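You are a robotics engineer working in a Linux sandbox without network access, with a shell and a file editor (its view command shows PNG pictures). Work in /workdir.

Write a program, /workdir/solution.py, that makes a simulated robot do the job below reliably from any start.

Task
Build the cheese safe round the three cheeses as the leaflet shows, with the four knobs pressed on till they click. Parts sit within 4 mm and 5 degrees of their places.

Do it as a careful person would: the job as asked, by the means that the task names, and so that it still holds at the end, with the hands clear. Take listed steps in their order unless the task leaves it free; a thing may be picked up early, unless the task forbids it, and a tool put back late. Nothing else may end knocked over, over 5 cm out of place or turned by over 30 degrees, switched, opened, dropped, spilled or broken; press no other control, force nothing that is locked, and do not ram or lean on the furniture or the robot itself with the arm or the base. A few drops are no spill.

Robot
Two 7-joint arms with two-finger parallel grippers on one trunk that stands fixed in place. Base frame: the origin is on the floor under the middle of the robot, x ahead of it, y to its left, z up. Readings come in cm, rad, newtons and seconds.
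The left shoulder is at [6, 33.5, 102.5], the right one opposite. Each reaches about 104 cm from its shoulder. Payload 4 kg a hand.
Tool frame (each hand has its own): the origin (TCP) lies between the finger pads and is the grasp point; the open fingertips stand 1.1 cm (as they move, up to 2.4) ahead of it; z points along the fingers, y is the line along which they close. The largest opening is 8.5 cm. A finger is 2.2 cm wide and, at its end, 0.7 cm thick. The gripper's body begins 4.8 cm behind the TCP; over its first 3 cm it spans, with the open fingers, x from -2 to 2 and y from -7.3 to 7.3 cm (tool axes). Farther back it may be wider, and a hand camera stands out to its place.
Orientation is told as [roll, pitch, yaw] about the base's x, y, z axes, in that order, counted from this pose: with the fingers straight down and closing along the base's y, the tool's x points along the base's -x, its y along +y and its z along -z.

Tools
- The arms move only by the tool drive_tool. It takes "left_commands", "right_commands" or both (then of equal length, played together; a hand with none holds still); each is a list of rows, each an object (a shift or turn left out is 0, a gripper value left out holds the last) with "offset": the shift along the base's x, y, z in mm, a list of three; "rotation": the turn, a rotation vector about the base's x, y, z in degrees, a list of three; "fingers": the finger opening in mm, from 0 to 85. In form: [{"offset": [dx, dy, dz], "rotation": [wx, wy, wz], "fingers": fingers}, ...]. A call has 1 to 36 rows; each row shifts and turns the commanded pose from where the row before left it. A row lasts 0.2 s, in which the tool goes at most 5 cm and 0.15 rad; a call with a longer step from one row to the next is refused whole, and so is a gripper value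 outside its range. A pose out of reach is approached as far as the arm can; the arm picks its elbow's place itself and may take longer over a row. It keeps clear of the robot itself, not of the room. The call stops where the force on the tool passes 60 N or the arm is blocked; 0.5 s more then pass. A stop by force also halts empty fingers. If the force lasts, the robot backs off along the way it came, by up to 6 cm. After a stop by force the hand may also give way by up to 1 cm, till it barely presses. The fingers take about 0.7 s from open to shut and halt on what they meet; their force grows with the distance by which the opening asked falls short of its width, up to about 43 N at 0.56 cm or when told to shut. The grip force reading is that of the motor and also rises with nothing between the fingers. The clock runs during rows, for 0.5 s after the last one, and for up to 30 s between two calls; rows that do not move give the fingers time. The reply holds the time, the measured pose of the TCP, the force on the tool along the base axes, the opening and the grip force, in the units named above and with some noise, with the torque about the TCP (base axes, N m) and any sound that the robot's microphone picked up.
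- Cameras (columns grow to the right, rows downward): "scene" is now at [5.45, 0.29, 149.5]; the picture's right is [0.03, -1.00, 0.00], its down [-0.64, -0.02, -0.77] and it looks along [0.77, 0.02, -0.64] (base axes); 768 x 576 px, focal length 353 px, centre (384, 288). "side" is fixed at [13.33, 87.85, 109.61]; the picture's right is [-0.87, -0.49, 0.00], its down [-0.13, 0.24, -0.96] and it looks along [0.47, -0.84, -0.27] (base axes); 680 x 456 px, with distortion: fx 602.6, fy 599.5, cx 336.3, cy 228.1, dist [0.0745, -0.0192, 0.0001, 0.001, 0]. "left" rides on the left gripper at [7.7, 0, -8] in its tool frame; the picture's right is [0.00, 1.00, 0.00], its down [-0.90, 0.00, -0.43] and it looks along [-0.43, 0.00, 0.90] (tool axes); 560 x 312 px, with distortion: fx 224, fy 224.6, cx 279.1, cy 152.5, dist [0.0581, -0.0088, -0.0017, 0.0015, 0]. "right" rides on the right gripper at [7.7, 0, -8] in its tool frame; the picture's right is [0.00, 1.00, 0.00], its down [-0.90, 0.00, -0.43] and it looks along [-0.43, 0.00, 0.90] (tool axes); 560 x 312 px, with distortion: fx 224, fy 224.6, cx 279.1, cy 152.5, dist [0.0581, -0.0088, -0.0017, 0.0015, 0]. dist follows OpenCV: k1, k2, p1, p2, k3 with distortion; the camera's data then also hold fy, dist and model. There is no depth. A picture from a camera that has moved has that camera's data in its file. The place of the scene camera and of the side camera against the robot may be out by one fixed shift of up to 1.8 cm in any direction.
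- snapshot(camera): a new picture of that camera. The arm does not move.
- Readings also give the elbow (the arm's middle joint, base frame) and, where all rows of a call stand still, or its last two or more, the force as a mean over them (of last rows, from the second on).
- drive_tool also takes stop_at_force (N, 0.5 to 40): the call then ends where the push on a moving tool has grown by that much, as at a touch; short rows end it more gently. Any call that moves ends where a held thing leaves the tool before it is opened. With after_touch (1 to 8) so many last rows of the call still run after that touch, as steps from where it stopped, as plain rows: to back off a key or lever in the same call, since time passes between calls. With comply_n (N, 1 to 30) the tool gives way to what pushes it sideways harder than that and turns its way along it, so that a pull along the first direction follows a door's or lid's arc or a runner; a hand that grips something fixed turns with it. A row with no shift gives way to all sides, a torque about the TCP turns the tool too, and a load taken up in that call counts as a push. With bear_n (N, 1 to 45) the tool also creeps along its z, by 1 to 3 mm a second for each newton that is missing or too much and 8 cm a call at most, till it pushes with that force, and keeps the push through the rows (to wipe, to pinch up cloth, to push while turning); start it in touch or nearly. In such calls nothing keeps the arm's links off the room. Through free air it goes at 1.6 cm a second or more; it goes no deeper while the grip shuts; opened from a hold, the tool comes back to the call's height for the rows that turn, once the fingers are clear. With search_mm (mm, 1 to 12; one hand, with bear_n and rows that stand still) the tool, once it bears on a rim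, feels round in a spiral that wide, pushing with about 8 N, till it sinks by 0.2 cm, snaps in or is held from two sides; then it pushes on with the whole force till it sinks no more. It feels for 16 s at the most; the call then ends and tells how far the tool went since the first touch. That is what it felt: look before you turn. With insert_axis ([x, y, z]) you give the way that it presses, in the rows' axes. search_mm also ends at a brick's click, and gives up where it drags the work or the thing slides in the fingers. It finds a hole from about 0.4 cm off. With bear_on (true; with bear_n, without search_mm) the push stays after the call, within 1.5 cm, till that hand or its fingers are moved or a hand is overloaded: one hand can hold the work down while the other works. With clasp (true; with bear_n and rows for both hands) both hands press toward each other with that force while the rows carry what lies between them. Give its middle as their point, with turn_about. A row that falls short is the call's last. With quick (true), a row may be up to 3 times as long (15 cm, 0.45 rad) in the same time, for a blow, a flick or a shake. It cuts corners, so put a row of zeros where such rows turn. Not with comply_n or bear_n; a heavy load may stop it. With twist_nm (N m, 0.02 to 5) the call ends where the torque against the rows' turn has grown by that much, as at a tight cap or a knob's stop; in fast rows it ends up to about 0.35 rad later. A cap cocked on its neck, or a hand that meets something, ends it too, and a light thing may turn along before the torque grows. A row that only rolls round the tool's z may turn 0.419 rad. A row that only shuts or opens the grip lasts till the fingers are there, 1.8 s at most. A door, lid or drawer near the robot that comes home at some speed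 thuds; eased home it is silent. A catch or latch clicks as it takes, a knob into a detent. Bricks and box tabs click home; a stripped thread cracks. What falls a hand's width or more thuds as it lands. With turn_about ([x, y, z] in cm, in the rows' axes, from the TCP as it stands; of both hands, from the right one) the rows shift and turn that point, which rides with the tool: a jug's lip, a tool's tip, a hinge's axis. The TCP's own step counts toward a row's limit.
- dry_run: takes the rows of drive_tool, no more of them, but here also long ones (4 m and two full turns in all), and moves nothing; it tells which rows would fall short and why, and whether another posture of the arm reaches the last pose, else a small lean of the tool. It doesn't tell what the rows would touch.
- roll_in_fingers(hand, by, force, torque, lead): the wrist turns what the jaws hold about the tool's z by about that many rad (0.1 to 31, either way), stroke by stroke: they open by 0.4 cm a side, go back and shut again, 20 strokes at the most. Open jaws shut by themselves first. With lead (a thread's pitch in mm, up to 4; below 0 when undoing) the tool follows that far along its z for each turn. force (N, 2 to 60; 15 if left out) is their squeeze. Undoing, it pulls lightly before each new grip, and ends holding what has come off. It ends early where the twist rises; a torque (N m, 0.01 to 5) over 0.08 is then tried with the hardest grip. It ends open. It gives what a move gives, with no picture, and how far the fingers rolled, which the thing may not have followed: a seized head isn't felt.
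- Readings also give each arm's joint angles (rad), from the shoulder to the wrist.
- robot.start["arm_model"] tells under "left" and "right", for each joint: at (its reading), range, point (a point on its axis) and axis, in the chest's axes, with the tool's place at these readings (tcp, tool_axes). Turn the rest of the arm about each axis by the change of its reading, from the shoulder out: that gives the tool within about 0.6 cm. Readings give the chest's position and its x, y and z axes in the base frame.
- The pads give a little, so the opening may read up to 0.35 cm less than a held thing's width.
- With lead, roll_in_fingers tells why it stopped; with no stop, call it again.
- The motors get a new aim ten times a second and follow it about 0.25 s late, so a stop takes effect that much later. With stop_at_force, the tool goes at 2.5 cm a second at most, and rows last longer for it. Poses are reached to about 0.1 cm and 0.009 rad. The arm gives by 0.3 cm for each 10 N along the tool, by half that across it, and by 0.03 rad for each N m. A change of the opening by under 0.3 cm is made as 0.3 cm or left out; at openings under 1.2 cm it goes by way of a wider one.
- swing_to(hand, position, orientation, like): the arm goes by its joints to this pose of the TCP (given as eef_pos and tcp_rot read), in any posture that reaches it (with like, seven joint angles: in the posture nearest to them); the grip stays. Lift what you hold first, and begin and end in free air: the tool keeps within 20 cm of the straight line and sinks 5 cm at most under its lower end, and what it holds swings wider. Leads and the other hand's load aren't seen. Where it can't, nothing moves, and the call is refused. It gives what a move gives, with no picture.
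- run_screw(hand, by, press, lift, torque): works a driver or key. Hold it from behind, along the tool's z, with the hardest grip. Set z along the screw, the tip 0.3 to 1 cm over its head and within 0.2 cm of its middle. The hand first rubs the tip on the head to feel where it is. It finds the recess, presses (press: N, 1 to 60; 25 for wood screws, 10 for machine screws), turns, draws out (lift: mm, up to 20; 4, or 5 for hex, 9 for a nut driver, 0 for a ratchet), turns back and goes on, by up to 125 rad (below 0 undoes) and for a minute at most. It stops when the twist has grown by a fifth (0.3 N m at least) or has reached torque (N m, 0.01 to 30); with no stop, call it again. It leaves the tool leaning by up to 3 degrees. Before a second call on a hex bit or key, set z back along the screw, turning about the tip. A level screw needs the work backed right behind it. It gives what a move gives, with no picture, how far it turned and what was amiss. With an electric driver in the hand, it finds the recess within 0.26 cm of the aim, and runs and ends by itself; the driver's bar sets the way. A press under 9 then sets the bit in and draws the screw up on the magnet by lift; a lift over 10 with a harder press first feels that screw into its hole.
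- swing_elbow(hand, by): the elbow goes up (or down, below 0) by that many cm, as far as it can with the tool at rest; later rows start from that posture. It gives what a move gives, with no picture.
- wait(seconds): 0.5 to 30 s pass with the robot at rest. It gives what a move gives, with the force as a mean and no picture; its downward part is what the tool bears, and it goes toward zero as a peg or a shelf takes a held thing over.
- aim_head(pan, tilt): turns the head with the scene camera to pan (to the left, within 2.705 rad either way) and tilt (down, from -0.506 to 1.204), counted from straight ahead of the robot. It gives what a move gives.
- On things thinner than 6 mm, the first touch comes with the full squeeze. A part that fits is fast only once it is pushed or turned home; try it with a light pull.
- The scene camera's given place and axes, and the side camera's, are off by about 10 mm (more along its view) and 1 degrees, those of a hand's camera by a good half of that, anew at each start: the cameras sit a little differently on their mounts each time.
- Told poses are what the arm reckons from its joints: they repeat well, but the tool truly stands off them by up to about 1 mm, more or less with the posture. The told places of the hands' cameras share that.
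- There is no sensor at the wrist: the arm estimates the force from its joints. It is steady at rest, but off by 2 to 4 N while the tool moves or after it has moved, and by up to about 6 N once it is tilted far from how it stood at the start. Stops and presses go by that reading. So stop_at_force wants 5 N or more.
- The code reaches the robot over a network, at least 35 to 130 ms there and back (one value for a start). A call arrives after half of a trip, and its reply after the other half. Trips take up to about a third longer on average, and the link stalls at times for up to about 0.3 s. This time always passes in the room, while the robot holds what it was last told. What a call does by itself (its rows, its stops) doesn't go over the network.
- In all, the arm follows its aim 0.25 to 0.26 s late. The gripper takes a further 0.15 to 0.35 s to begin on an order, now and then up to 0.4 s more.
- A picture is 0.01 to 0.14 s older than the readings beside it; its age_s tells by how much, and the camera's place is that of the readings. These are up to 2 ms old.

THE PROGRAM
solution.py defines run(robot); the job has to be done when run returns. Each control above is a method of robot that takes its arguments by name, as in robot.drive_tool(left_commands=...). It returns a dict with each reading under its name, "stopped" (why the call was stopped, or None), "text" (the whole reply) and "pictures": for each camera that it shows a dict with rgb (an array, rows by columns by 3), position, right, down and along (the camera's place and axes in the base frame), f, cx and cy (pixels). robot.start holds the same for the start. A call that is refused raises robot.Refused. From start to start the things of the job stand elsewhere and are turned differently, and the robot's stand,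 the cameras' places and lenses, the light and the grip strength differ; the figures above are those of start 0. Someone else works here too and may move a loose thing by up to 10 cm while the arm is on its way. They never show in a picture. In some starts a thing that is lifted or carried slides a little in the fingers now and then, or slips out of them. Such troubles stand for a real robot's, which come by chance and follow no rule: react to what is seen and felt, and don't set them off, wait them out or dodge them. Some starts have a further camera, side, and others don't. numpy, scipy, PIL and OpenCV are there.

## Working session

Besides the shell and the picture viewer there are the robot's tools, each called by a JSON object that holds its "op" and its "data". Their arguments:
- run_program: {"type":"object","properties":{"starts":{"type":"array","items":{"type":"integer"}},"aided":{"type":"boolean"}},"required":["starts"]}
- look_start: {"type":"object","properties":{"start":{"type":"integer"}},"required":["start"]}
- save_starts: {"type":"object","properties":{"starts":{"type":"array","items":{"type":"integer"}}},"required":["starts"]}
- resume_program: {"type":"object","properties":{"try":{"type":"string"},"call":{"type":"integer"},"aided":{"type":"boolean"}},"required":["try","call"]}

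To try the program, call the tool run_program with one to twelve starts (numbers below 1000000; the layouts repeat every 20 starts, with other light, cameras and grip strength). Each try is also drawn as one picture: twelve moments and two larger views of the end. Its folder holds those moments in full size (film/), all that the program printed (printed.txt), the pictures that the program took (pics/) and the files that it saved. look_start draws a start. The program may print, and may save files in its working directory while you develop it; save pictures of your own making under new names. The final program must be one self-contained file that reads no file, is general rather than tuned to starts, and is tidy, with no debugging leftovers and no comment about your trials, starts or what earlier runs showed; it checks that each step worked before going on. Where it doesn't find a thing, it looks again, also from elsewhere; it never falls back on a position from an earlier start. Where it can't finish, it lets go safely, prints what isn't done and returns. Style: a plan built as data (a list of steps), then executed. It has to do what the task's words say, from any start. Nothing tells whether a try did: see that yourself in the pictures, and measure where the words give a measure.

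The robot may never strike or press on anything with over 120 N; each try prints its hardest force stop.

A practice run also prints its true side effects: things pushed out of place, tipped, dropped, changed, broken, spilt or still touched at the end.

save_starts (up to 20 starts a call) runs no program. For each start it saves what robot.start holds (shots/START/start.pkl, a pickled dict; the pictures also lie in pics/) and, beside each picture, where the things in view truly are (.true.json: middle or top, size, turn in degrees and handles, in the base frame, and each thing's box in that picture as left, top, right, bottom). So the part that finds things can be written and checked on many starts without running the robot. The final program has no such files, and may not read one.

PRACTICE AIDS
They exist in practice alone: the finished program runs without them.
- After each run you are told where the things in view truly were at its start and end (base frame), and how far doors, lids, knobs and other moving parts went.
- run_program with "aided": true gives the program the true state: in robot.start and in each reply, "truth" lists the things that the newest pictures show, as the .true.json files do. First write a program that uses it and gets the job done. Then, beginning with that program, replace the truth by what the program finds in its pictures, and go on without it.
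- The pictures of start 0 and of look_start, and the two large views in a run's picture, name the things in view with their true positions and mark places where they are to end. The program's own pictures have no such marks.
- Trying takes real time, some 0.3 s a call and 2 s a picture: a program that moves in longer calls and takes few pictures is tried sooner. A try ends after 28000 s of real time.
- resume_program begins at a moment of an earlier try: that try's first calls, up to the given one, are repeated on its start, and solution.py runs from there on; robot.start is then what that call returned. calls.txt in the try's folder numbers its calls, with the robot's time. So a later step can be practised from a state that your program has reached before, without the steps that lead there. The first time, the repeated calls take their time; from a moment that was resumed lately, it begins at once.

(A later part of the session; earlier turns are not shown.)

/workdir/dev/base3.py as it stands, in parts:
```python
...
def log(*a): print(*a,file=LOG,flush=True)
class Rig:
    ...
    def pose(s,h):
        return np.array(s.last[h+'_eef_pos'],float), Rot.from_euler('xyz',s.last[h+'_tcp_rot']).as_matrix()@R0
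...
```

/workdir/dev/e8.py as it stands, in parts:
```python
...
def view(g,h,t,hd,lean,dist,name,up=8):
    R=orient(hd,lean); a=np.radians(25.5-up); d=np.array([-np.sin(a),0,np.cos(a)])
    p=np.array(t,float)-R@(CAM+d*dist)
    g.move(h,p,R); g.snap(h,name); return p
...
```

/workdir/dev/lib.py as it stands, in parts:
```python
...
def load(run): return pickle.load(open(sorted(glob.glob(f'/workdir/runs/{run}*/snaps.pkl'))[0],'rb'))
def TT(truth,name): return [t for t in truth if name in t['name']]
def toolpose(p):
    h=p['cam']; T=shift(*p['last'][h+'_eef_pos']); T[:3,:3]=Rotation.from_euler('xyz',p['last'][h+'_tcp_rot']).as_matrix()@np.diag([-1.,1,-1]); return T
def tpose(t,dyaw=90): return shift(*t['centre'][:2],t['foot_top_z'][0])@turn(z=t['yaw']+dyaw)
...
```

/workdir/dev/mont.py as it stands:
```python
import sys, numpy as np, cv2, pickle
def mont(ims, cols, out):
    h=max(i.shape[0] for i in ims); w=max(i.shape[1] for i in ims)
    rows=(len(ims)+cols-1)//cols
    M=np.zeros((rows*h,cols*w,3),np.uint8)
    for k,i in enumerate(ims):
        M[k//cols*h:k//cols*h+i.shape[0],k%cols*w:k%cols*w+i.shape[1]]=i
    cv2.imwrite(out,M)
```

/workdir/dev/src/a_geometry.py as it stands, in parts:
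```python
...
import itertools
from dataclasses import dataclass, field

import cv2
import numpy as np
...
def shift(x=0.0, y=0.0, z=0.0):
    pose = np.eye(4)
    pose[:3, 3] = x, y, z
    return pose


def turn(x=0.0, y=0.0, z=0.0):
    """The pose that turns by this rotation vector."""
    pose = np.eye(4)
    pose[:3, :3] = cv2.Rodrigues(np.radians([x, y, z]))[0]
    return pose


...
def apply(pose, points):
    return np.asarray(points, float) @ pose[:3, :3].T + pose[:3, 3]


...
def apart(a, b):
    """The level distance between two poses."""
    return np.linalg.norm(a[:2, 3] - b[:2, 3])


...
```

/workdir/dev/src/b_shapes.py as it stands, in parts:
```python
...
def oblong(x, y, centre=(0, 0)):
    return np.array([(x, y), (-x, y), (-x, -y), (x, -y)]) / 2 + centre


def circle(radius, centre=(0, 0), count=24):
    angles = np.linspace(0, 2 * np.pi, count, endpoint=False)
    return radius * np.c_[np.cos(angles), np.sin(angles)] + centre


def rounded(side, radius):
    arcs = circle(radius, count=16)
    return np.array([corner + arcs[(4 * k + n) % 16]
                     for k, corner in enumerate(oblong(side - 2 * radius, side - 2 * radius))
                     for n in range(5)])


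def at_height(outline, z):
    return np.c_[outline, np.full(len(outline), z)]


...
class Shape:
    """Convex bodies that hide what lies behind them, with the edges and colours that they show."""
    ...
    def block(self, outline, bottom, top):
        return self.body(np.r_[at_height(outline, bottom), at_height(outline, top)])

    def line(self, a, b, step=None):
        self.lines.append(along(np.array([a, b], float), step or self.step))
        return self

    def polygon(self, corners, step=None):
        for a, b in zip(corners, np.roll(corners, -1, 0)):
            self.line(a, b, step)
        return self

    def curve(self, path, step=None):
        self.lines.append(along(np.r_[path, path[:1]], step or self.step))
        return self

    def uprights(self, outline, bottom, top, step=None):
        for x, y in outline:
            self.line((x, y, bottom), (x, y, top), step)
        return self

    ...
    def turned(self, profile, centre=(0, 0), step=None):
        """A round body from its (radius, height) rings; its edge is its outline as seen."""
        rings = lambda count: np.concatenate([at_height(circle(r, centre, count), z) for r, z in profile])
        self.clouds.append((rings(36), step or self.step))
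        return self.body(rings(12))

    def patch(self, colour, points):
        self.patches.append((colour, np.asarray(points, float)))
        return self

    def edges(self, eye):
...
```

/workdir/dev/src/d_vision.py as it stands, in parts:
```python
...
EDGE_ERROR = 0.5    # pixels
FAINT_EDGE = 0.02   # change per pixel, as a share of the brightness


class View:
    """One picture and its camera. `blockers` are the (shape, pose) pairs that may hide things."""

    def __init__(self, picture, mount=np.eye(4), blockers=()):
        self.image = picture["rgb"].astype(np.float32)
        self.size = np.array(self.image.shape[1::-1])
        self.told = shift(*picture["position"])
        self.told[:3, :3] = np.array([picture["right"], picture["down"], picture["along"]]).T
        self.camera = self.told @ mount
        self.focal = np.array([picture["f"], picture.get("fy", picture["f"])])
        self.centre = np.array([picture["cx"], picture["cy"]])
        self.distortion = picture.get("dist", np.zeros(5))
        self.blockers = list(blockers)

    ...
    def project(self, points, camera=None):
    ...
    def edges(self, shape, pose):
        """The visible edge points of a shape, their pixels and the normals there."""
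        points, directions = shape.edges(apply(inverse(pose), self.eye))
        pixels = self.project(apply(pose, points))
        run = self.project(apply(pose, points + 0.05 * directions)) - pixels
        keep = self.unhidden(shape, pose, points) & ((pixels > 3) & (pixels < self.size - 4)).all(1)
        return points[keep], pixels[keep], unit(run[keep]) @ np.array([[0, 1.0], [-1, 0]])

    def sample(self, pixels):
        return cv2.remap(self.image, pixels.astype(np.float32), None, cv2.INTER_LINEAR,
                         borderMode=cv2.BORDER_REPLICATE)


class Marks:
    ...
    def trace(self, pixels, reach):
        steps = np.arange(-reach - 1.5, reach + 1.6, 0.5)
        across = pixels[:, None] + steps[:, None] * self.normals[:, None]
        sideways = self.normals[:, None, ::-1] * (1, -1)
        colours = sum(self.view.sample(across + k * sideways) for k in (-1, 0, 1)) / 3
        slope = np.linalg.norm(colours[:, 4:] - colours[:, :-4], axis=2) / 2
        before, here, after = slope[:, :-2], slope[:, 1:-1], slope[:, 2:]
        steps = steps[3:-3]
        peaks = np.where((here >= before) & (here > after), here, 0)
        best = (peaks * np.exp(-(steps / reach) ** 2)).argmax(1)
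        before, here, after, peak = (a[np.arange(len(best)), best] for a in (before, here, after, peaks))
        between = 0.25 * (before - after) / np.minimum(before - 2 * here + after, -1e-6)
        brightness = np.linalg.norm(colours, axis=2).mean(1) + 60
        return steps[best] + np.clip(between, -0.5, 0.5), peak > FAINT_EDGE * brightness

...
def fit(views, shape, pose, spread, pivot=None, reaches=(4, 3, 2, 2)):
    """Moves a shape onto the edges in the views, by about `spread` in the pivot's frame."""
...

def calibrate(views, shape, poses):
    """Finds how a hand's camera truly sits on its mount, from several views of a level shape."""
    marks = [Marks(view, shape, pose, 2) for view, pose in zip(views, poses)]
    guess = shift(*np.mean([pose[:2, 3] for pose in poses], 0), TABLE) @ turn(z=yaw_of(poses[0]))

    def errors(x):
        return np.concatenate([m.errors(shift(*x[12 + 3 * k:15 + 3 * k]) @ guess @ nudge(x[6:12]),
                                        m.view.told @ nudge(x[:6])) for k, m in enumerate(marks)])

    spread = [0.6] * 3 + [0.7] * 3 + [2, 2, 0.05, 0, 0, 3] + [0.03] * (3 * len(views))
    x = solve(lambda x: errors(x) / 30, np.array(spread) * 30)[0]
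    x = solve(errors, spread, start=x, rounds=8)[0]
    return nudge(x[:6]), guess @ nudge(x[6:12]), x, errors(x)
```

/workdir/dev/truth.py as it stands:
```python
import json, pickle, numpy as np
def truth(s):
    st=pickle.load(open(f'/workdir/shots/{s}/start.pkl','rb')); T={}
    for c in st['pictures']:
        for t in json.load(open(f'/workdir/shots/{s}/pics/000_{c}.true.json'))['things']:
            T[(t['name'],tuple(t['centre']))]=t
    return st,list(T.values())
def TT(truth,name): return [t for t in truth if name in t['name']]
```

{"op": "run_program", "data": {"starts": [31]}}

```text
start 31: the program ran to its end; ended at 42 s after 21 calls; force stops 0; side effects: none; picture: runs/014_start31/film.png
truly, at the start (base frame, cm): cheese safe floor middle [53.2, 5.3, 75.3], turned -82.0 degrees; grooved post middle [43.8, -21.0, 81.4], turned -78.0 degrees; grooved post middle [44.9, -26.1, 81.4], turned 12.0 degrees; grooved post middle [46.0, -31.2, 81.4], turned -78.0 degrees; grooved post middle [47.0, -36.3, 81.4], turned 12.0 degrees; gauze panel middle [51.4, -27.4, 79.3], turned -78.0 degrees; gauze panel middle [55.3, -26.6, 79.3], turned -78.0 degrees; gauze panel middle [59.2, -25.8, 79.3], turned -78.0 degrees; sliding gauze door middle [63.4, -24.9, 81.1], turned -78.0 degrees; small camembert middle [41.0, 44.0, 75.7], turned 1.0 degrees; blue cheese wedge middle [41.1, 36.2, 76.0], turned 1.0 degrees; waxed gouda block middle [41.2, 29.3, 75.7], turned 1.0 degrees; cheese safe roof middle [56.8, 36.9, 76.5], turned -89.0 degrees; brass knob middle [37.8, -22.3, 75.4], turned -78.0 degrees; brass knob middle [38.8, -27.3, 75.4], turned -78.0 degrees; brass knob middle [39.9, -32.4, 75.4], turned -78.0 degrees
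truly, at the end (base frame, cm): cheese safe floor middle [53.2, 5.3, 75.3], turned -82.0 degrees; grooved post middle [43.8, -21.0, 81.4], turned -78.0 degrees; grooved post middle [44.9, -26.1, 81.4], turned 12.0 degrees; grooved post middle [46.0, -31.2, 81.4], turned -78.0 degrees; grooved post middle [47.0, -36.3, 81.4], turned 12.0 degrees; gauze panel middle [51.4, -27.4, 79.3], turned -78.0 degrees; gauze panel middle [55.3, -26.6, 79.3], turned -78.0 degrees; gauze panel middle [59.2, -25.8, 79.3], turned -78.0 degrees; sliding gauze door middle [63.4, -24.9, 81.1], turned -78.0 degrees; small camembert middle [41.0, 44.0, 75.7], turned 1.0 degrees; blue cheese wedge middle [41.1, 36.2, 76.0], turned 1.0 degrees; waxed gouda block middle [41.2, 29.3, 75.7], turned 1.0 degrees; cheese safe roof middle [56.8, 36.9, 76.5], turned -89.0 degrees; brass knob middle [37.8, -22.3, 75.4], turned -78.0 degrees; brass knob middle [38.8, -27.3, 75.4], turned -78.0 degrees; brass knob middle [39.9, -32.4, 75.4], turned -78.0 degrees
```

```bash
cd /workdir; cat > dev/t4.py <<'EOF'
exec(open('/workdir/dev/lib.py').read())
S=load('014'); M=pickle.load(open('dev/mount31.pkl','rb'))
ims=[]
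for k in range(4):
    p=S[k]; v=View(p,M['left']); q=dict(p); q['cam']='right'; T=toolpose(q)
    im=cv2.resize(p['rgb'][:,:,::-1],None,fx=3,fy=3,interpolation=cv2.INTER_CUBIC); im=(255*(im/255.)**.6).astype(np.uint8)
    for a in range(-10,13,2):
        for z in range(-14,4,2):
            P=[a,0,z] if k in (0,) else [7.7 if z<-5 and k==1 else 0,a,z]
            u=(v.project(apply(T,[P]))[0]+.5)*3
            cv2.circle(im,tuple(u.astype(int).tolist()),4 if a==0 or z==0 else 2,(0,0,255) if a==0 or z==0 else (0,255,0),-1)
    ims.append(im[:700,440:1240].copy())
mont(ims[:4],2,'view/a.png')
EOF
python3 dev/t4.py
```

```text
(no output)
```

View /workdir/view/a.png

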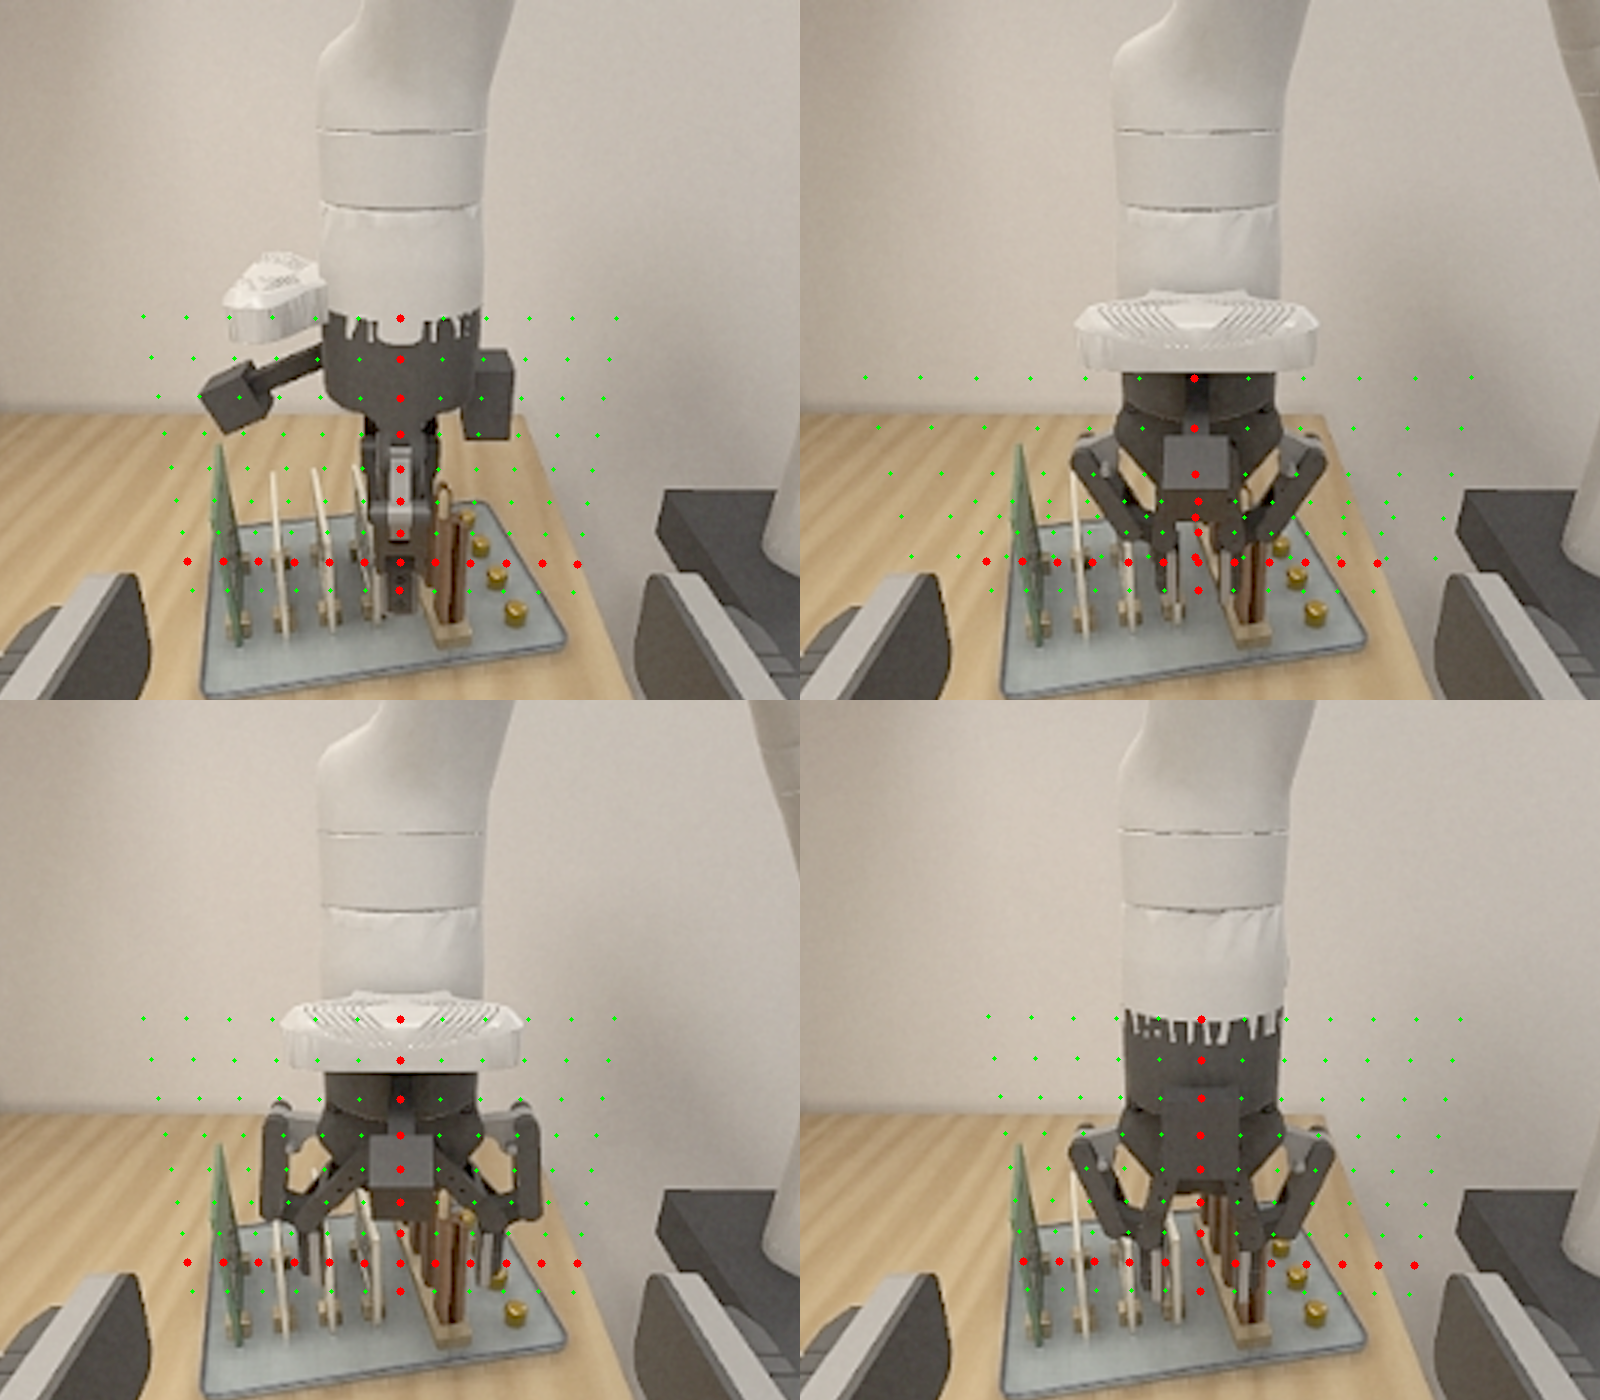

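```bash
cd /workdir
cat > dev/src/c_parts.py <<'EOF'

# A part's frame has its origin under its middle and z up. In the safe, x points to the back
# and y to the left, as the robot sees it.

TABLE = 74.0
TRAY = TABLE + 0.4
FLOOR_HEIGHT = 2.6
SOCKETS = oblong(14.4, 14.4)
TENON, POST_TOP, PIN_TIP = 1.7, 11.7, 14.1
PIN = (0.6, 0.6)
ROOF_HOLES = oblong(15.6, 15.6)
ROOF_THICKNESS = 1.2


def floor_shape():
    outline = rounded(19.0, 0.9)
    shape = Shape(1.5).block(outline, 0, FLOOR_HEIGHT).curve(at_height(outline, FLOOR_HEIGHT))
    for centre in SOCKETS:
        shape.polygon(at_height(oblong(1.26, 1.26, centre), FLOOR_HEIGHT), 0.35)
    shape.patch("dark", at_height(SOCKETS, FLOOR_HEIGHT))
    return shape.patch("oak", at_height(np.r_[circle(7.5, count=4), circle(3.5, count=4)], FLOOR_HEIGHT))


def post_shape():
    """The pin stands toward +x and +y, the grooves face -x and -y."""
    h, g, d = 1.1, 0.34, 0.5
    outline = np.array([(h, h), (-h, h), (-h, g), (-d, g), (-d, -g), (-h, -g), (-h, -h),
                        (-g, -h), (-g, -d), (g, -d), (g, -h), (h, -h)])
    body = oblong(2 * h, 2 * h)
    shape = Shape(0.4).block(body, TENON, POST_TOP).polygon(at_height(outline, POST_TOP))
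    shape.uprights([c for c in outline if abs(c).max() == h], TENON, POST_TOP, 0.9)
    shape.polygon(at_height(body, TENON))
    shape.turned([(0.4, POST_TOP), (0.4, PIN_TIP - 0.4), (0.22, PIN_TIP)], PIN, 0.3)
    shape.patch("walnut", [(0, 0, z) for z in (6, 7.5, 9, 10.5)])
    return shape.patch("beech", [(*PIN, PIN_TIP - 0.9)])


def pane_shape(height, colour):
    outline = oblong(0.48, 13.24)
    shape = Shape(0.8).block(outline, 0, height).uprights(outline, height - 6, height)
    shape.polygon(at_height(outline, height))
    for y in (-6.62, 6.62):
        shape.line((-0.2, y, height), (0.2, y, height), 0.08)
    return shape.patch(colour, [(0, y, height - 0.05) for y in (-5.5, -3, 0, 3, 5.5)])


def dome(radius, height, fillet):
    return [(radius - fillet * (1 - np.cos(a)), height - fillet * (1 - np.sin(a)))
            for a in np.linspace(0, np.pi / 2, 5)]


def knob_shape():
    shape = Shape(0.22).turned([(0.9, 0), (1.02, 0.25)] + dome(1.05, 2.0, 0.55))
    return shape.patch("brass", at_height(circle(0.5, count=5), 1.0))


def roof_shape():
    outline = rounded(18.2, 0.8)
    shape = Shape(1.2).block(outline, 0, ROOF_THICKNESS).curve(at_height(outline, ROOF_THICKNESS))
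    for centre in ROOF_HOLES:
        shape.curve(at_height(circle(0.48, centre), ROOF_THICKNESS), 0.3)
    shape.polygon(at_height(oblong(0.83, 13.6, (-7.2, 0)), ROOF_THICKNESS), 0.7)
    shape.turned([(1.2, 2.1), (1.49, 2.4)] + dome(1.49, 4.2, 0.45), step=0.5)
    shape.patch("oak", at_height(oblong(9, 11), ROOF_THICKNESS))
    return shape.patch("walnut", [(0, 0, 3)])


def camembert_shape():
    shape = Shape(0.4).turned([(2.62, 0), (2.69, 0.1)] + dome(2.69, 2.57, 0.2))
    return shape.patch("white", at_height(circle(1.7, count=6), 2.5))


def wedge_shape():
    """The tip points to -x."""
    outline = np.array([(-2.59, 0.21), (-2.59, -0.21)] +
                       [(2.59 - 0.23 * s * s, 1.78 * s) for s in np.linspace(-1, 1, 5)])
    shape = Shape(0.35).block(outline, 0, 3.2).uprights(outline[[0, 1, 2, -1]], 0, 3.2, 0.6)
    shape.polygon(at_height(outline, 3.2)).polygon(at_height(outline, 0), 0.6)
    return shape.patch("cream", [(-1.3, 0, 3.2), (-0.3, 0, 3.2), (0.7, 0, 3.2), (1.7, 0.7, 3.2), (1.7, -0.7, 3.2)])


def gouda_shape():
    """The waxed end points to +x."""
    outline = oblong(4.6, 2.8)
    shape = Shape(0.35).block(outline, 0, 2.6).uprights(outline, 0, 2.6, 0.6)
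    shape.polygon(at_height(outline, 2.6)).polygon(at_height(outline, 0), 0.6)
    return shape.patch("yellow", at_height(oblong(3, 1.4), 2.6))


def pad_reach(opening):
    """How far the fingertips stand ahead of the TCP."""
    return np.sqrt(5.7 ** 2 - (opening / 2 - 0.5) ** 2) - 3.35


def finger_shape(opening):
    """The fingers and their links in the tool's frame, as far as the hand's camera sees them."""
    shape, tip, inner = Shape(), pad_reach(opening), opening / 2
    for side in (1, -1):
        shape.block(oblong(2.2, 1.4, (0, side * (inner + 0.85))), tip - 3.8, tip)
        shape.block(oblong(3.9, 4.6, (0, side * (inner + 2.3))), -9, tip - 3.6)
    return shape


SHAPES = {"floor": floor_shape(), "post": post_shape(), "panel": pane_shape(9.8, "ivory"),
          "door": pane_shape(13.4, "green"), "knob": knob_shape(), "roof": roof_shape(),
          "camembert": camembert_shape(), "wedge": wedge_shape(), "gouda": gouda_shape()}

EOF
cat >> dev/lib.py <<'EOF'
NAMES={'floor':'floor','post':'post','panel':'panel','door':'door','knob':'knob','roof':'roof','camembert':'camembert','wedge':'wedge','gouda':'gouda'}
def truthposes(T):
    out=[]
    for k in NAMES:
        for t in TT(T,k):
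            P=tpose(t,0 if k in('post','wedge','gouda','camembert') else 90)
            if k=='door' and t['tilt']==3: P=P@shift(-.35)@turn(y=3)
            out.append((k,P))
    return out
EOF
cat > dev/t5.py <<'EOF'
exec(open('/workdir/dev/lib.py').read())
from truth import truth
from collections import defaultdict
C=defaultdict(list); tabs=[]
for s in range(40):
    st,T=truth(s); P=truthposes(T); v=View(st['pictures']['scene']); F=P[0][1]
    # find picture offset by floor+roof fit
    best=max((fit([v],SHAPES['floor'],F@shift(x,y),[2,2,0,0,0,2]) for x in np.arange(-4,4.1,1) for y in np.arange(-4,4.1,1)),key=lambda s:s.support)
    D=shift(*(best.pose[:3,3]-F[:3,3]))
    g=np.array([(x,y,74) for x in range(35,80,2) for y in range(-45,46,2)]); px=v.sample(v.project(g)[None])[0]+1
    wood=px[(px[:,0]>1.05*px[:,1])&(px[:,1]>1.15*px[:,2])]; tab=np.median(wood,0); tabs.append(tab)
    for k,p in P:
        f=max((fit([v],SHAPES[k],shift(x,y)@D@p,[.5,.5,0,0,0,1],reaches=(2,2)) for x in (-.5,0,.5) for y in (-.5,0,.5)),key=lambda s:s.support)
        if f.support<.45: continue
        for c,pts in SHAPES[k].patches:
            C[c].append((s,np.median(v.sample(v.project(apply(f.pose,pts))[None])[0],0)+1,tab))
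    C['tray'].append((s,v.sample(v.project(apply(D@dict(P)['wedge'],[(4.5,0,0)]))[None])[0,0]+1,tab))
feat=lambda x:np.stack([np.log(x[...,0]/x[...,1]),np.log(x[...,1]/x[...,2]),np.log(x.mean(-1))],-1)
tabs=np.array(tabs); print('table',feat(tabs).mean(0),feat(tabs).std(0),tabs.min(0),tabs.max(0))
for c,L in C.items():
    a=feat(np.array([l[1] for l in L])); t=feat(np.array([l[2] for l in L])); r=a-t
    print(c,len(L),'raw',np.median(a,0),a.std(0),'rel',np.median(r,0),r.std(0),np.percentile(r,3,0),np.percentile(r,97,0))
EOF
time python3 dev/t5.py
```

```text
table [0.254 0.391 4.877] [0.029 0.027 0.14 ] [128.932  99.648  65.729] [252.034 201.271 138.098]
dark 40 raw [0.984 1.905 2.837] [0.341 0.561 0.494] rel [ 0.732  1.515 -2.045] [0.338 0.563 0.481] [ 0.18   0.177 -2.54 ] [ 1.476  2.272 -0.669]
oak 80 raw [0.323 0.465 4.786] [0.028 0.03  0.129] rel [ 0.07   0.077 -0.076] [0.019 0.023 0.07 ] [ 0.028  0.024 -0.183] [0.098 0.11  0.078]
walnut 198 raw [0.376 0.369 3.767] [0.078 0.111 0.407] rel [ 0.128 -0.017 -1.132] [0.077 0.109 0.381] [-0.021 -0.221 -1.564] [ 0.228  0.154 -0.249]
beech 158 raw [0.183 0.338 4.772] [0.037 0.061 0.214] rel [-0.066 -0.048 -0.11 ] [0.035 0.06  0.196] [-0.136 -0.153 -0.595] [-0.001  0.053  0.149]
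ivory 120 raw [0.063 0.116 5.301] [0.029 0.041 0.373] rel [-0.193 -0.271  0.421] [0.028 0.039 0.341] [-0.242 -0.346 -0.503] [-0.135 -0.187  0.566]
green 38 raw [-0.01   0.349  4.43 ] [0.099 0.133 0.532] rel [-0.267 -0.026 -0.491] [0.092 0.142 0.492] [-0.445 -0.374 -1.783] [-0.172  0.02  -0.024]
brass 119 raw [0.247 0.877 4.603] [0.074 0.263 0.211] rel [-0.003  0.461 -0.321] [0.076 0.264 0.199] [-0.163  0.161 -0.565] [0.127 1.043 0.113]
white 39 raw [0.043 0.048 5.404] [0.026 0.026 0.078] rel [-0.206 -0.339  0.536] [0.023 0.02  0.091] [-0.262 -0.382  0.344] [-0.18  -0.305  0.669]
cream 39 raw [0.065 0.208 5.312] [0.028 0.042 0.128] rel [-0.181 -0.176  0.452] [0.024 0.036 0.116] [-0.224 -0.217  0.262] [-0.158 -0.144  0.569]
yellow 40 raw [0.233 0.659 5.154] [0.054 0.061 0.122] rel [-0.019  0.27   0.267] [0.05  0.055 0.1  ] [-0.195  0.169  0.054] [0.009 0.324 0.401]
tray 40 raw [0.004 0.053 5.049] [0.038 0.07  0.162] rel [-0.258 -0.343  0.181] [0.038 0.069 0.11 ] [-0.324 -0.392  0.032] [-0.176 -0.171  0.435]
real	0m25.373s
user	0m25.332s
sys	0m0.122s
```

```bash
cd /workdir; python3 - <<'EOF'
s=open('dev/src/d_vision.py').read()
s=s.replace('''FAINT_EDGE = 0.02   # change per pixel, as a share of the brightness
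''','''FAINT_EDGE = 0.02   # change per pixel, as a share of the brightness
BEARINGS = 12       # the edge directions that the search tells apart

# The bounds of log(red / green), log(green / blue) and log(brightness / that of the wood in view).
COLOURS = {"dark": ((-9, -9, -9), (9, 9, -0.7)),
           "oak": ((0.2, 0.36, -0.45), (0.45, 0.7, 0.3)),
           "walnut": ((0.25, 0.15, -2.6), (1.0, 0.9, -0.45)),
           "beech": ((0.08, 0.22, -0.7), (0.28, 0.55, 0.45)),
           "ivory": ((0.0, 0.04, 0.15), (0.13, 0.26, 1.0)),
           "green": ((-1.5, -0.1, -2.5), (-0.15, 1.5, 0.1)),
           "brass": ((0.0, 0.75, -1.3), (0.6, 9, 0.4)),
           "white": ((-0.02, -0.02, 0.25), (0.12, 0.13, 1.0)),
           "cream": ((-0.03, 0.14, 0.05), (0.13, 0.42, 0.9)),
           "yellow": ((0.0, 0.55, -0.2), (0.36, 1.4, 0.7)),
           "wax": ((0.8, -9, -9), (9, 0.5, 0.0))}
''')
s=s.replace('''    def sample(self, pixels):
        return cv2.remap(self.image, pixels.astype(np.float32), None, cv2.INTER_LINEAR,
                         borderMode=cv2.BORDER_REPLICATE)
''','''    @cached_property
    def tones(self):
        smooth = cv2.GaussianBlur(self.image, (0, 0), 0.6) + 4
        red, green, blue = np.log(smooth).transpose(2, 0, 1)
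        tones = np.dstack([red - green, green - blue, np.log(smooth.mean(2))])
        wood = (tones[..., 0] > 0.08) & (tones[..., 1] > 0.28) & (tones[..., 2] > np.percentile(tones[..., 2], 30))
        tones[..., 2] -= min(np.median(tones[..., 2][wood]) if wood.any() else 5.0, 5.2)
        return tones

    def likeness(self, colour, points):
        """How well the picture has this colour at these points, from 0 to 1."""
        tones = sample(self.tones, self.project(points), outside=99)
        low, high = COLOURS[colour]
        beyond = (tones - np.clip(tones, low, high)) / (0.05, 0.07, 0.15)
        return np.exp(-0.5 * (beyond ** 2).sum(-1))

    @cached_property
    def edginess(self):
        """For each direction and pixel, how clearly an edge runs there, from 0 to 1."""
        smooth = cv2.GaussianBlur(self.image, (0, 0), 0.7)
        faint = 1.5 * FAINT_EDGE * (np.linalg.norm(cv2.blur(smooth, (5, 5)), axis=2) + 60)
        dx, dy = (cv2.Sobel(smooth, -1, k, 1 - k, scale=1 / 8) for k in (1, 0))
        xx, xy, yy = (cv2.GaussianBlur((a * b).sum(2), (0, 0), 0.8) for a, b in ((dx, dx), (dx, dy), (dy, dy)))
        angles = np.arange(BEARINGS)[:, None, None] * 2 * np.pi / BEARINGS
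        across = (xx - yy) * np.cos(angles).astype(np.float32) + 2 * xy * np.sin(angles).astype(np.float32)
        return np.maximum(across, 0) / (xx + yy + faint ** 2)
''')
s=s.replace('self.view.sample(across + k * sideways)','sample(self.view.image, across + k * sideways)')
s=s.replace('''class View:''','''def sample(image, pixels, outside=0):
    return cv2.remap(image, pixels.astype(np.float32), None, cv2.INTER_LINEAR, borderValue=(outside,) * 3)


class View:''')
s=s.replace('''def calibrate(''','''def colour_match(view, shape, pose):
    return np.mean([view.likeness(colour, apply(pose, points)[None]).mean() for colour, points in shape.patches])


def search(view, shape, centre, radius, attitudes, count):
    """The likeliest rough poses of a shape that rests in one of the attitudes near the centre."""
    distance = np.linalg.norm(view.eye - centre)
    step = 1.5 * distance / view.focal[0]
    inner = int(radius / step)
    rim = int(max(np.linalg.norm(points, axis=1).max() for _, points in shape.patches) / step) + 1
    ticks = np.arange(-inner - rim, inner + rim + 1) * step
    grid = np.dstack(np.meshgrid(ticks, ticks, 0, indexing="ij")) + centre

    @cache
    def plan(colour, height):
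        return view.likeness(colour, grid + (0, 0, height))

    span, found = 2 * inner + 1, []
    for attitude in attitudes:
        colours = 0
        for colour, points in shape.patches:
            for x, y, z in apply(attitude, points):
                i, j = rim + round(x / step), rim + round(y / step)
                colours += plan(colour, round(z, 1))[i:i + span, j:j + span] / len(points) / len(shape.patches)
        likely = colours > max(0.5, 0.7 * colours.max())
        places, colours = grid[rim:-rim, rim:-rim][likely], colours[likely]
        tiles = np.round((places - centre)[:, :2] / (0.25 * distance)) @ (1, 1000)
        for tile in np.unique(tiles):
            here = places[tiles == tile]
            scores = edge_match(view, shape, attitude, here) * colours[tiles == tile]
            found += [(scores[k], shift(*here[k]) @ attitude) for k in peaks(scores, here, count)]
    poses = []
    for score, pose in sorted(found, key=lambda entry: -entry[0]):
        if score > 0.1 and all(apart(pose, p) > 1 or np.trace(pose.T[:3, :3] @ p[:3, :3]) < 2.7 for p in poses):
            poses.append(pose)
            if len(poses) == count:
                break
    return poses


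def edge_match(view, shape, attitude, places):
    """How well a shape's edges lie on the picture's, at each of some places near each other."""
    points, _, normals = view.edges(shape, shift(*places.mean(0)) @ attitude)
    if len(points) < 8:
        return np.zeros(len(places))
    some = slice(None, None, len(points) // 70 + 1)
    pixels = view.project(places[:, None] + apply(attitude, points[some]))
    column, row = np.clip(pixels.round().astype(int), 0, view.size - 1).transpose(2, 0, 1)
    bearing = np.round(np.arctan2(normals[some, 1], normals[some, 0]) / np.pi * BEARINGS).astype(int) % BEARINGS
    return view.edginess[bearing, row, column].mean(1)


def peaks(scores, places, count):
    scores = scores.copy()
    while count and scores.max() > 0:
        best = scores.argmax()
        scores[np.linalg.norm(places - places[best], axis=1) < 1] = 0
        count -= 1
        yield best


def calibrate(''')
open('dev/src/d_vision.py','w').write(s)
s=open('dev/src/a_geometry.py').read()
s=s.replace("from dataclasses import dataclass, field\n","from dataclasses import dataclass, field\nfrom functools import cache, cached_property\n")
open('dev/src/a_geometry.py','w').write(s)
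s=open('dev/src/c_parts.py').read()
s=s.replace('''def pane_shape(height, colour):''','''def pane_shape(height, colour, depth):''').replace("(0, y, height - 0.05)","(0, y, height - depth)").replace('9.8, "ivory")','9.8, "ivory", 0.05)').replace('13.4, "green")','13.4, "green", 0.8)')
open('dev/src/c_parts.py','w').write(s)
EOF
cat > dev/t6.py <<'EOF'
exec(open('/workdir/dev/lib.py').read())
from truth import truth
import time
from collections import defaultdict
Y={'floor':range(-45,45,4),'post':range(0,360,45),'panel':range(-90,90,4),'door':range(-90,90,4),'knob':[0],'roof':range(0,360,4),'camembert':[0],'wedge':range(0,360,15),'gouda':range(0,180,15)}
N={'post':4,'panel':3,'knob':4}
R=defaultdict(list); tm=defaultdict(float)
for s in eval(sys.argv[1]):
    st,T=truth(s); P=truthposes(T); v=View(st['pictures']['scene'])
    k3=[p for k,p in P if k=='knob']
    if len(k3)==3: k3.sort(key=lambda p:-p[1,3]); P.append(('knob',shift(*(2*k3[2][:3,3]-k3[1][:3,3]))))
    for k in SHAPES:
        t=time.time(); n=N.get(k,1)
        c=search(v,SHAPES[k],np.array([60,0,74 if k=='floor' else 74.4]),60,[turn(z=a) for a in Y[k]],4*n+2)
        F=[fit([v],SHAPES[k],p,[.5,.5,0,0,0,3*(len(Y[k])>1)],reaches=(2,2)) for p in c]
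        F=sorted([(f.support*colour_match(v,SHAPES[k],f.pose),f.pose) for f in F],key=lambda e:-e[0]); G=[]
        for sc,p in F:
            if all(apart(p,q)>2 for _,q in G): G.append((sc,p))
        tm[k]+=time.time()-t
        good=[min([apart(p,q) for kk,q in P if kk==k]+[99]) for sc,p in G]
        ok=sum(g<5 for g in good[:n])
        R[k].append('%d:%s'%(s,''.join('%s%d'%('+' if g<5 else '-',sc*100) for (sc,_),g in zip(G[:n+1],good)))+('' if ok==n else '!!'))
for k in R: print(k,'%.1fs'%(tm[k]/len(R[k])),' '.join(R[k]))
EOF
time python3 dev/t6.py 'range(20)'
```

```text
floor 0.4s 0:+80-36 1:+81-34 2:+86-32 3:+74-31 4:+86-42 5:+64-29 6:+79-41 7:+86-35 8:+85-32 9:+88-26 10:+91-32 11:+93-42 12:+82-39 13:+46+33 14:+89+36 15:+83-37 16:+79-34 17:+81-31 18:+88-44 19:+80-40
post 0.3s 0:+80+78+68+66 1:+78+77+70+59 2:+84+77+77+73 3:+83+75+72+63 4:+74+68+64+59+57 5:+72+72+65+59+47 6:+74+69+63+59+41 7:+73+71+68+67+62 8:+75+74+71+52+52 9:+78+72+64+60+28 10:+80+77+74+74 11:+75+69+68+68 12:+77+74+69+61 13:+71+66+64+63+59 14:+83+77+62+62 15:+73+71+71+67+55 16:+79+75+73+63 17:+79+76+74+74 18:+68+68+63+62 19:+82+77+76+75
panel 1.9s 0:-53-47-47-43!! 1:+83-63-59-58!! 2:-49-48-46-45!! 3:+89-63-47-40!! 4:-58-54-52-50!! 5:+63-56-55-50!! 6:-67-66-64-62!! 7:-59-57-57-53!! 8:+75-51-50-47!! 9:-51-46-44-32!! 10:-60-59-57-57!! 11:-56-55-54-53!! 12:-67-64-64-63!! 13:-58-57-56-53!! 14:+87-69+67-67!! 15:-63-60-58-57!! 16:-54-53-49-39!! 17:+74-46-24-20!! 18:-69-60-55-53!! 19:-40-32-30-23!!
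door 0.1s 0:+59+49 1:+54-41 2:-35-30!! 3:-63-48!! 4:-52+44!! 5:+56+37 6:+56+33 7:+46-42 8:+49-36 9:+55-49 10:-56+55!! 11:+48-34 12:-54-48!! 13:-38-34!! 14:-55-52!! 15:-54-48!! 16:-51-45!! 17:-52+52!! 18:+62-35 19:-52-49!!
knob 0.0s 0:+96+93+74+69-34 1:+90+88+77+57-35 2:+91+87+85+81-38 3:+93+90+82+73 4:+77+68+54+52-33 5:+59+57+55+52-8 6:+73+71+69+52 7:+74+71+68!! 8:+89+77+72+58-28 9:+81+73+71-4!! 10:+94+92+92+85-26 11:+84+84+78+75-35 12:+79+67+66+66 13:+73+67+39+38-22 14:+92+78+68+54-39 15:+92+86+75+72-41 16:+56+55+54+49-29 17:+67+67+65+55-9 18:+72+65+52+45-34 19:+78+78+68+50-36
roof 1.7s 0:+57-43 1:+81 2:+77+34 3:+63+41 4:+62+44 5:+58+38 6:+81 7:+86 8:+75+39 9:+78 10:+75 11:+80 12:+62+48 13:-58+44!! 14:+77 15:+71 16:+82 17:+44+41 18:+81+56 19:+83
camembert 0.1s 0:+81-48 1:+83-57 2:+78-51 3:+69-59 4:+83-43 5:+73-50 6:+76-61 7:+83-48 8:+70-51 9:+85-51 10:+77-53 11:+78-60 12:+87-66 13:-65-62!! 14:+83-46 15:+86-59 16:+84-55 17:+54-47 18:+84-59 19:+89-60
wedge 1.1s 0:+85-54 1:+80-56 2:+80-63 3:+72-56 4:+84-59 5:+78-55 6:+78-55 7:+82-74 8:+85-56 9:+81-46 10:+81-68 11:+82-62 12:+82-76 13:-75-48!! 14:+81-71 15:+83-65 16:+85-60 17:-53-52!! 18:-68-44!! 19:+83-57
gouda 0.1s 0:+89-38 1:+85-44 2:+85-36 3:+90 4:+86-31 5:+87-41 6:+85 7:+87-30 8:+92-41 9:+88-37 10:+92-39 11:+91-37 12:+86-34 13:+77-27 14:+86-45 15:+88-49 16:+91-46 17:-53-50!! 18:+92-22 19:+88-30
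real	1m53.375s
user	1m52.883s
sys	0m0.432s
```

```bash
cd /workdir; python3 - <<'EOF'
s=open('dev/src/b_shapes.py').read()
s=s.replace('''    def patch(self, colour, points):
        self.patches.append((colour, np.asarray(points, float)))
        return self
''','''    def patch(self, colour, points, present=True):
        """Points where a colour shows, or where it must have ended."""
        self.patches.append((colour, np.asarray(points, float), present))
        return self
''')
open('dev/src/b_shapes.py','w').write(s)
s=open('dev/src/d_vision.py').read()
s=s.replace('''    return np.mean([view.likeness(colour, apply(pose, points)[None]).mean() for colour, points in shape.patches])
''','''    shares = [(view.likeness(colour, apply(pose, points)[None]).mean(), present)
              for colour, points, present in shape.patches]
    return np.prod([share if present else 1 - share for share, present in shares]) ** (1 / len(shares))
''')
s=s.replace("for _, points in shape.patches) / step","for _, points, _ in shape.patches) / step")
s=s.replace('''        colours = 0
        for colour, points in shape.patches:
            for x, y, z in apply(attitude, points):
                i, j = rim + round(x / step), rim + round(y / step)
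                colours += plan(colour, round(z, 1))[i:i + span, j:j + span] / len(points) / len(shape.patches)
''','''        colours = 1
        for colour, points, present in shape.patches:
            share = 0
            for x, y, z in apply(attitude, points):
                i, j = rim + round(x / step), rim + round(y / step)
                share += plan(colour, round(z, 1))[i:i + span, j:j + span] / len(points)
            colours *= np.maximum(share if present else 1 - share, 0) ** (1 / len(shape.patches))
''')
open('dev/src/d_vision.py','w').write(s)
s=open('dev/src/c_parts.py').read()
s=s.replace('''    return shape.patch(colour, [(0, y, height - depth) for y in (-5.5, -3, 0, 3, 5.5)])''','''    shape.patch(colour, [(0, y, height - depth) for y in (-6, -3, 0, 3, 6)])
    return shape.patch(colour, [(0, y, height) for y in (-7.6, 7.6)], present=False)''')
s=s.replace('''    return shape.patch("white", at_height(circle(1.7, count=6), 2.5))''','''    shape.patch("white", at_height(circle(1.7, count=6), 2.5))
    return shape.patch("white", at_height(circle(3.8, count=8), 2.5), present=False)''')
s=s.replace('''    return shape.patch("cream", [(-1.3, 0, 3.2), (-0.3, 0, 3.2), (0.7, 0, 3.2), (1.7, 0.7, 3.2), (1.7, -0.7, 3.2)])''','''    shape.patch("cream", [(-1.3, 0, 3.2), (-0.3, 0, 3.2), (0.7, 0, 3.2), (1.7, 0.7, 3.2), (1.7, -0.7, 3.2)])
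    return shape.patch("cream", at_height(circle(3.8, count=8), 3.2), present=False)''')
open('dev/src/c_parts.py','w').write(s)
EOF
sed -i 's/for k in SHAPES:/for k in (sys.argv[2:] or SHAPES):/' dev/t6.py
time python3 dev/t6.py 'range(20)' panel door camembert wedge
```

```text
panel 0.8s 0:+82+78+68-48 1:+82+70+59-45 2:+81+70-53-47!! 3:+86+86+77-55 4:+71+69+62-45 5:+72+65+63-51 6:+84+84+70-56 7:+85+79+75-48 8:+86+85+72-45 9:+84+79+75-41 10:+87+85+76-62 11:+81+79+75-56 12:+80+76-55-54!! 13:+69+68+60-55 14:+88+85+79-47 15:+86+60-60-39!! 16:+80-58-57-54!! 17:+74+71+60-50 18:+70+69+63-49 19:+77+68-45-42!!
door 0.2s 0:+66+49 1:+60+44 2:-44+32!! 3:+56-50 4:+53-50 5:+62+45 6:+62+33 7:+53-50 8:+55-50 9:+62-50 10:+59+48 11:+51-50 12:+55-49 13:-40+36!! 14:+55-55 15:-49-41!! 16:-48-39!! 17:+58-51 18:+69-31 19:-51-45!!
camembert 0.0s 0:+65-36 1:+66-43 2:+70-44 3:+53-47 4:+62-47 5:+50-43 6:+59-39 7:+63-37 8:+55-46 9:+58-38 10:+58-35 11:+63-42 12:+71-52 13:-53-53!! 14:+68-49 15:+62-43 16:+56-43 17:-38-33!! 18:+68-50 19:+73-55
wedge 0.4s 0:+79-48 1:+66-53 2:+74-55 3:+66-50 4:+80-64 5:+66-49 6:+75-49 7:+75-49 8:+82-46 9:+75-48 10:+72-46 11:+70-66 12:+77-61 13:-65-53!! 14:-53-49!! 15:+76-63 16:+78-49 17:-53-39!! 18:+77-70 19:+76-52
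real	0m29.033s
user	0m27.880s
sys	0m0.387s
```

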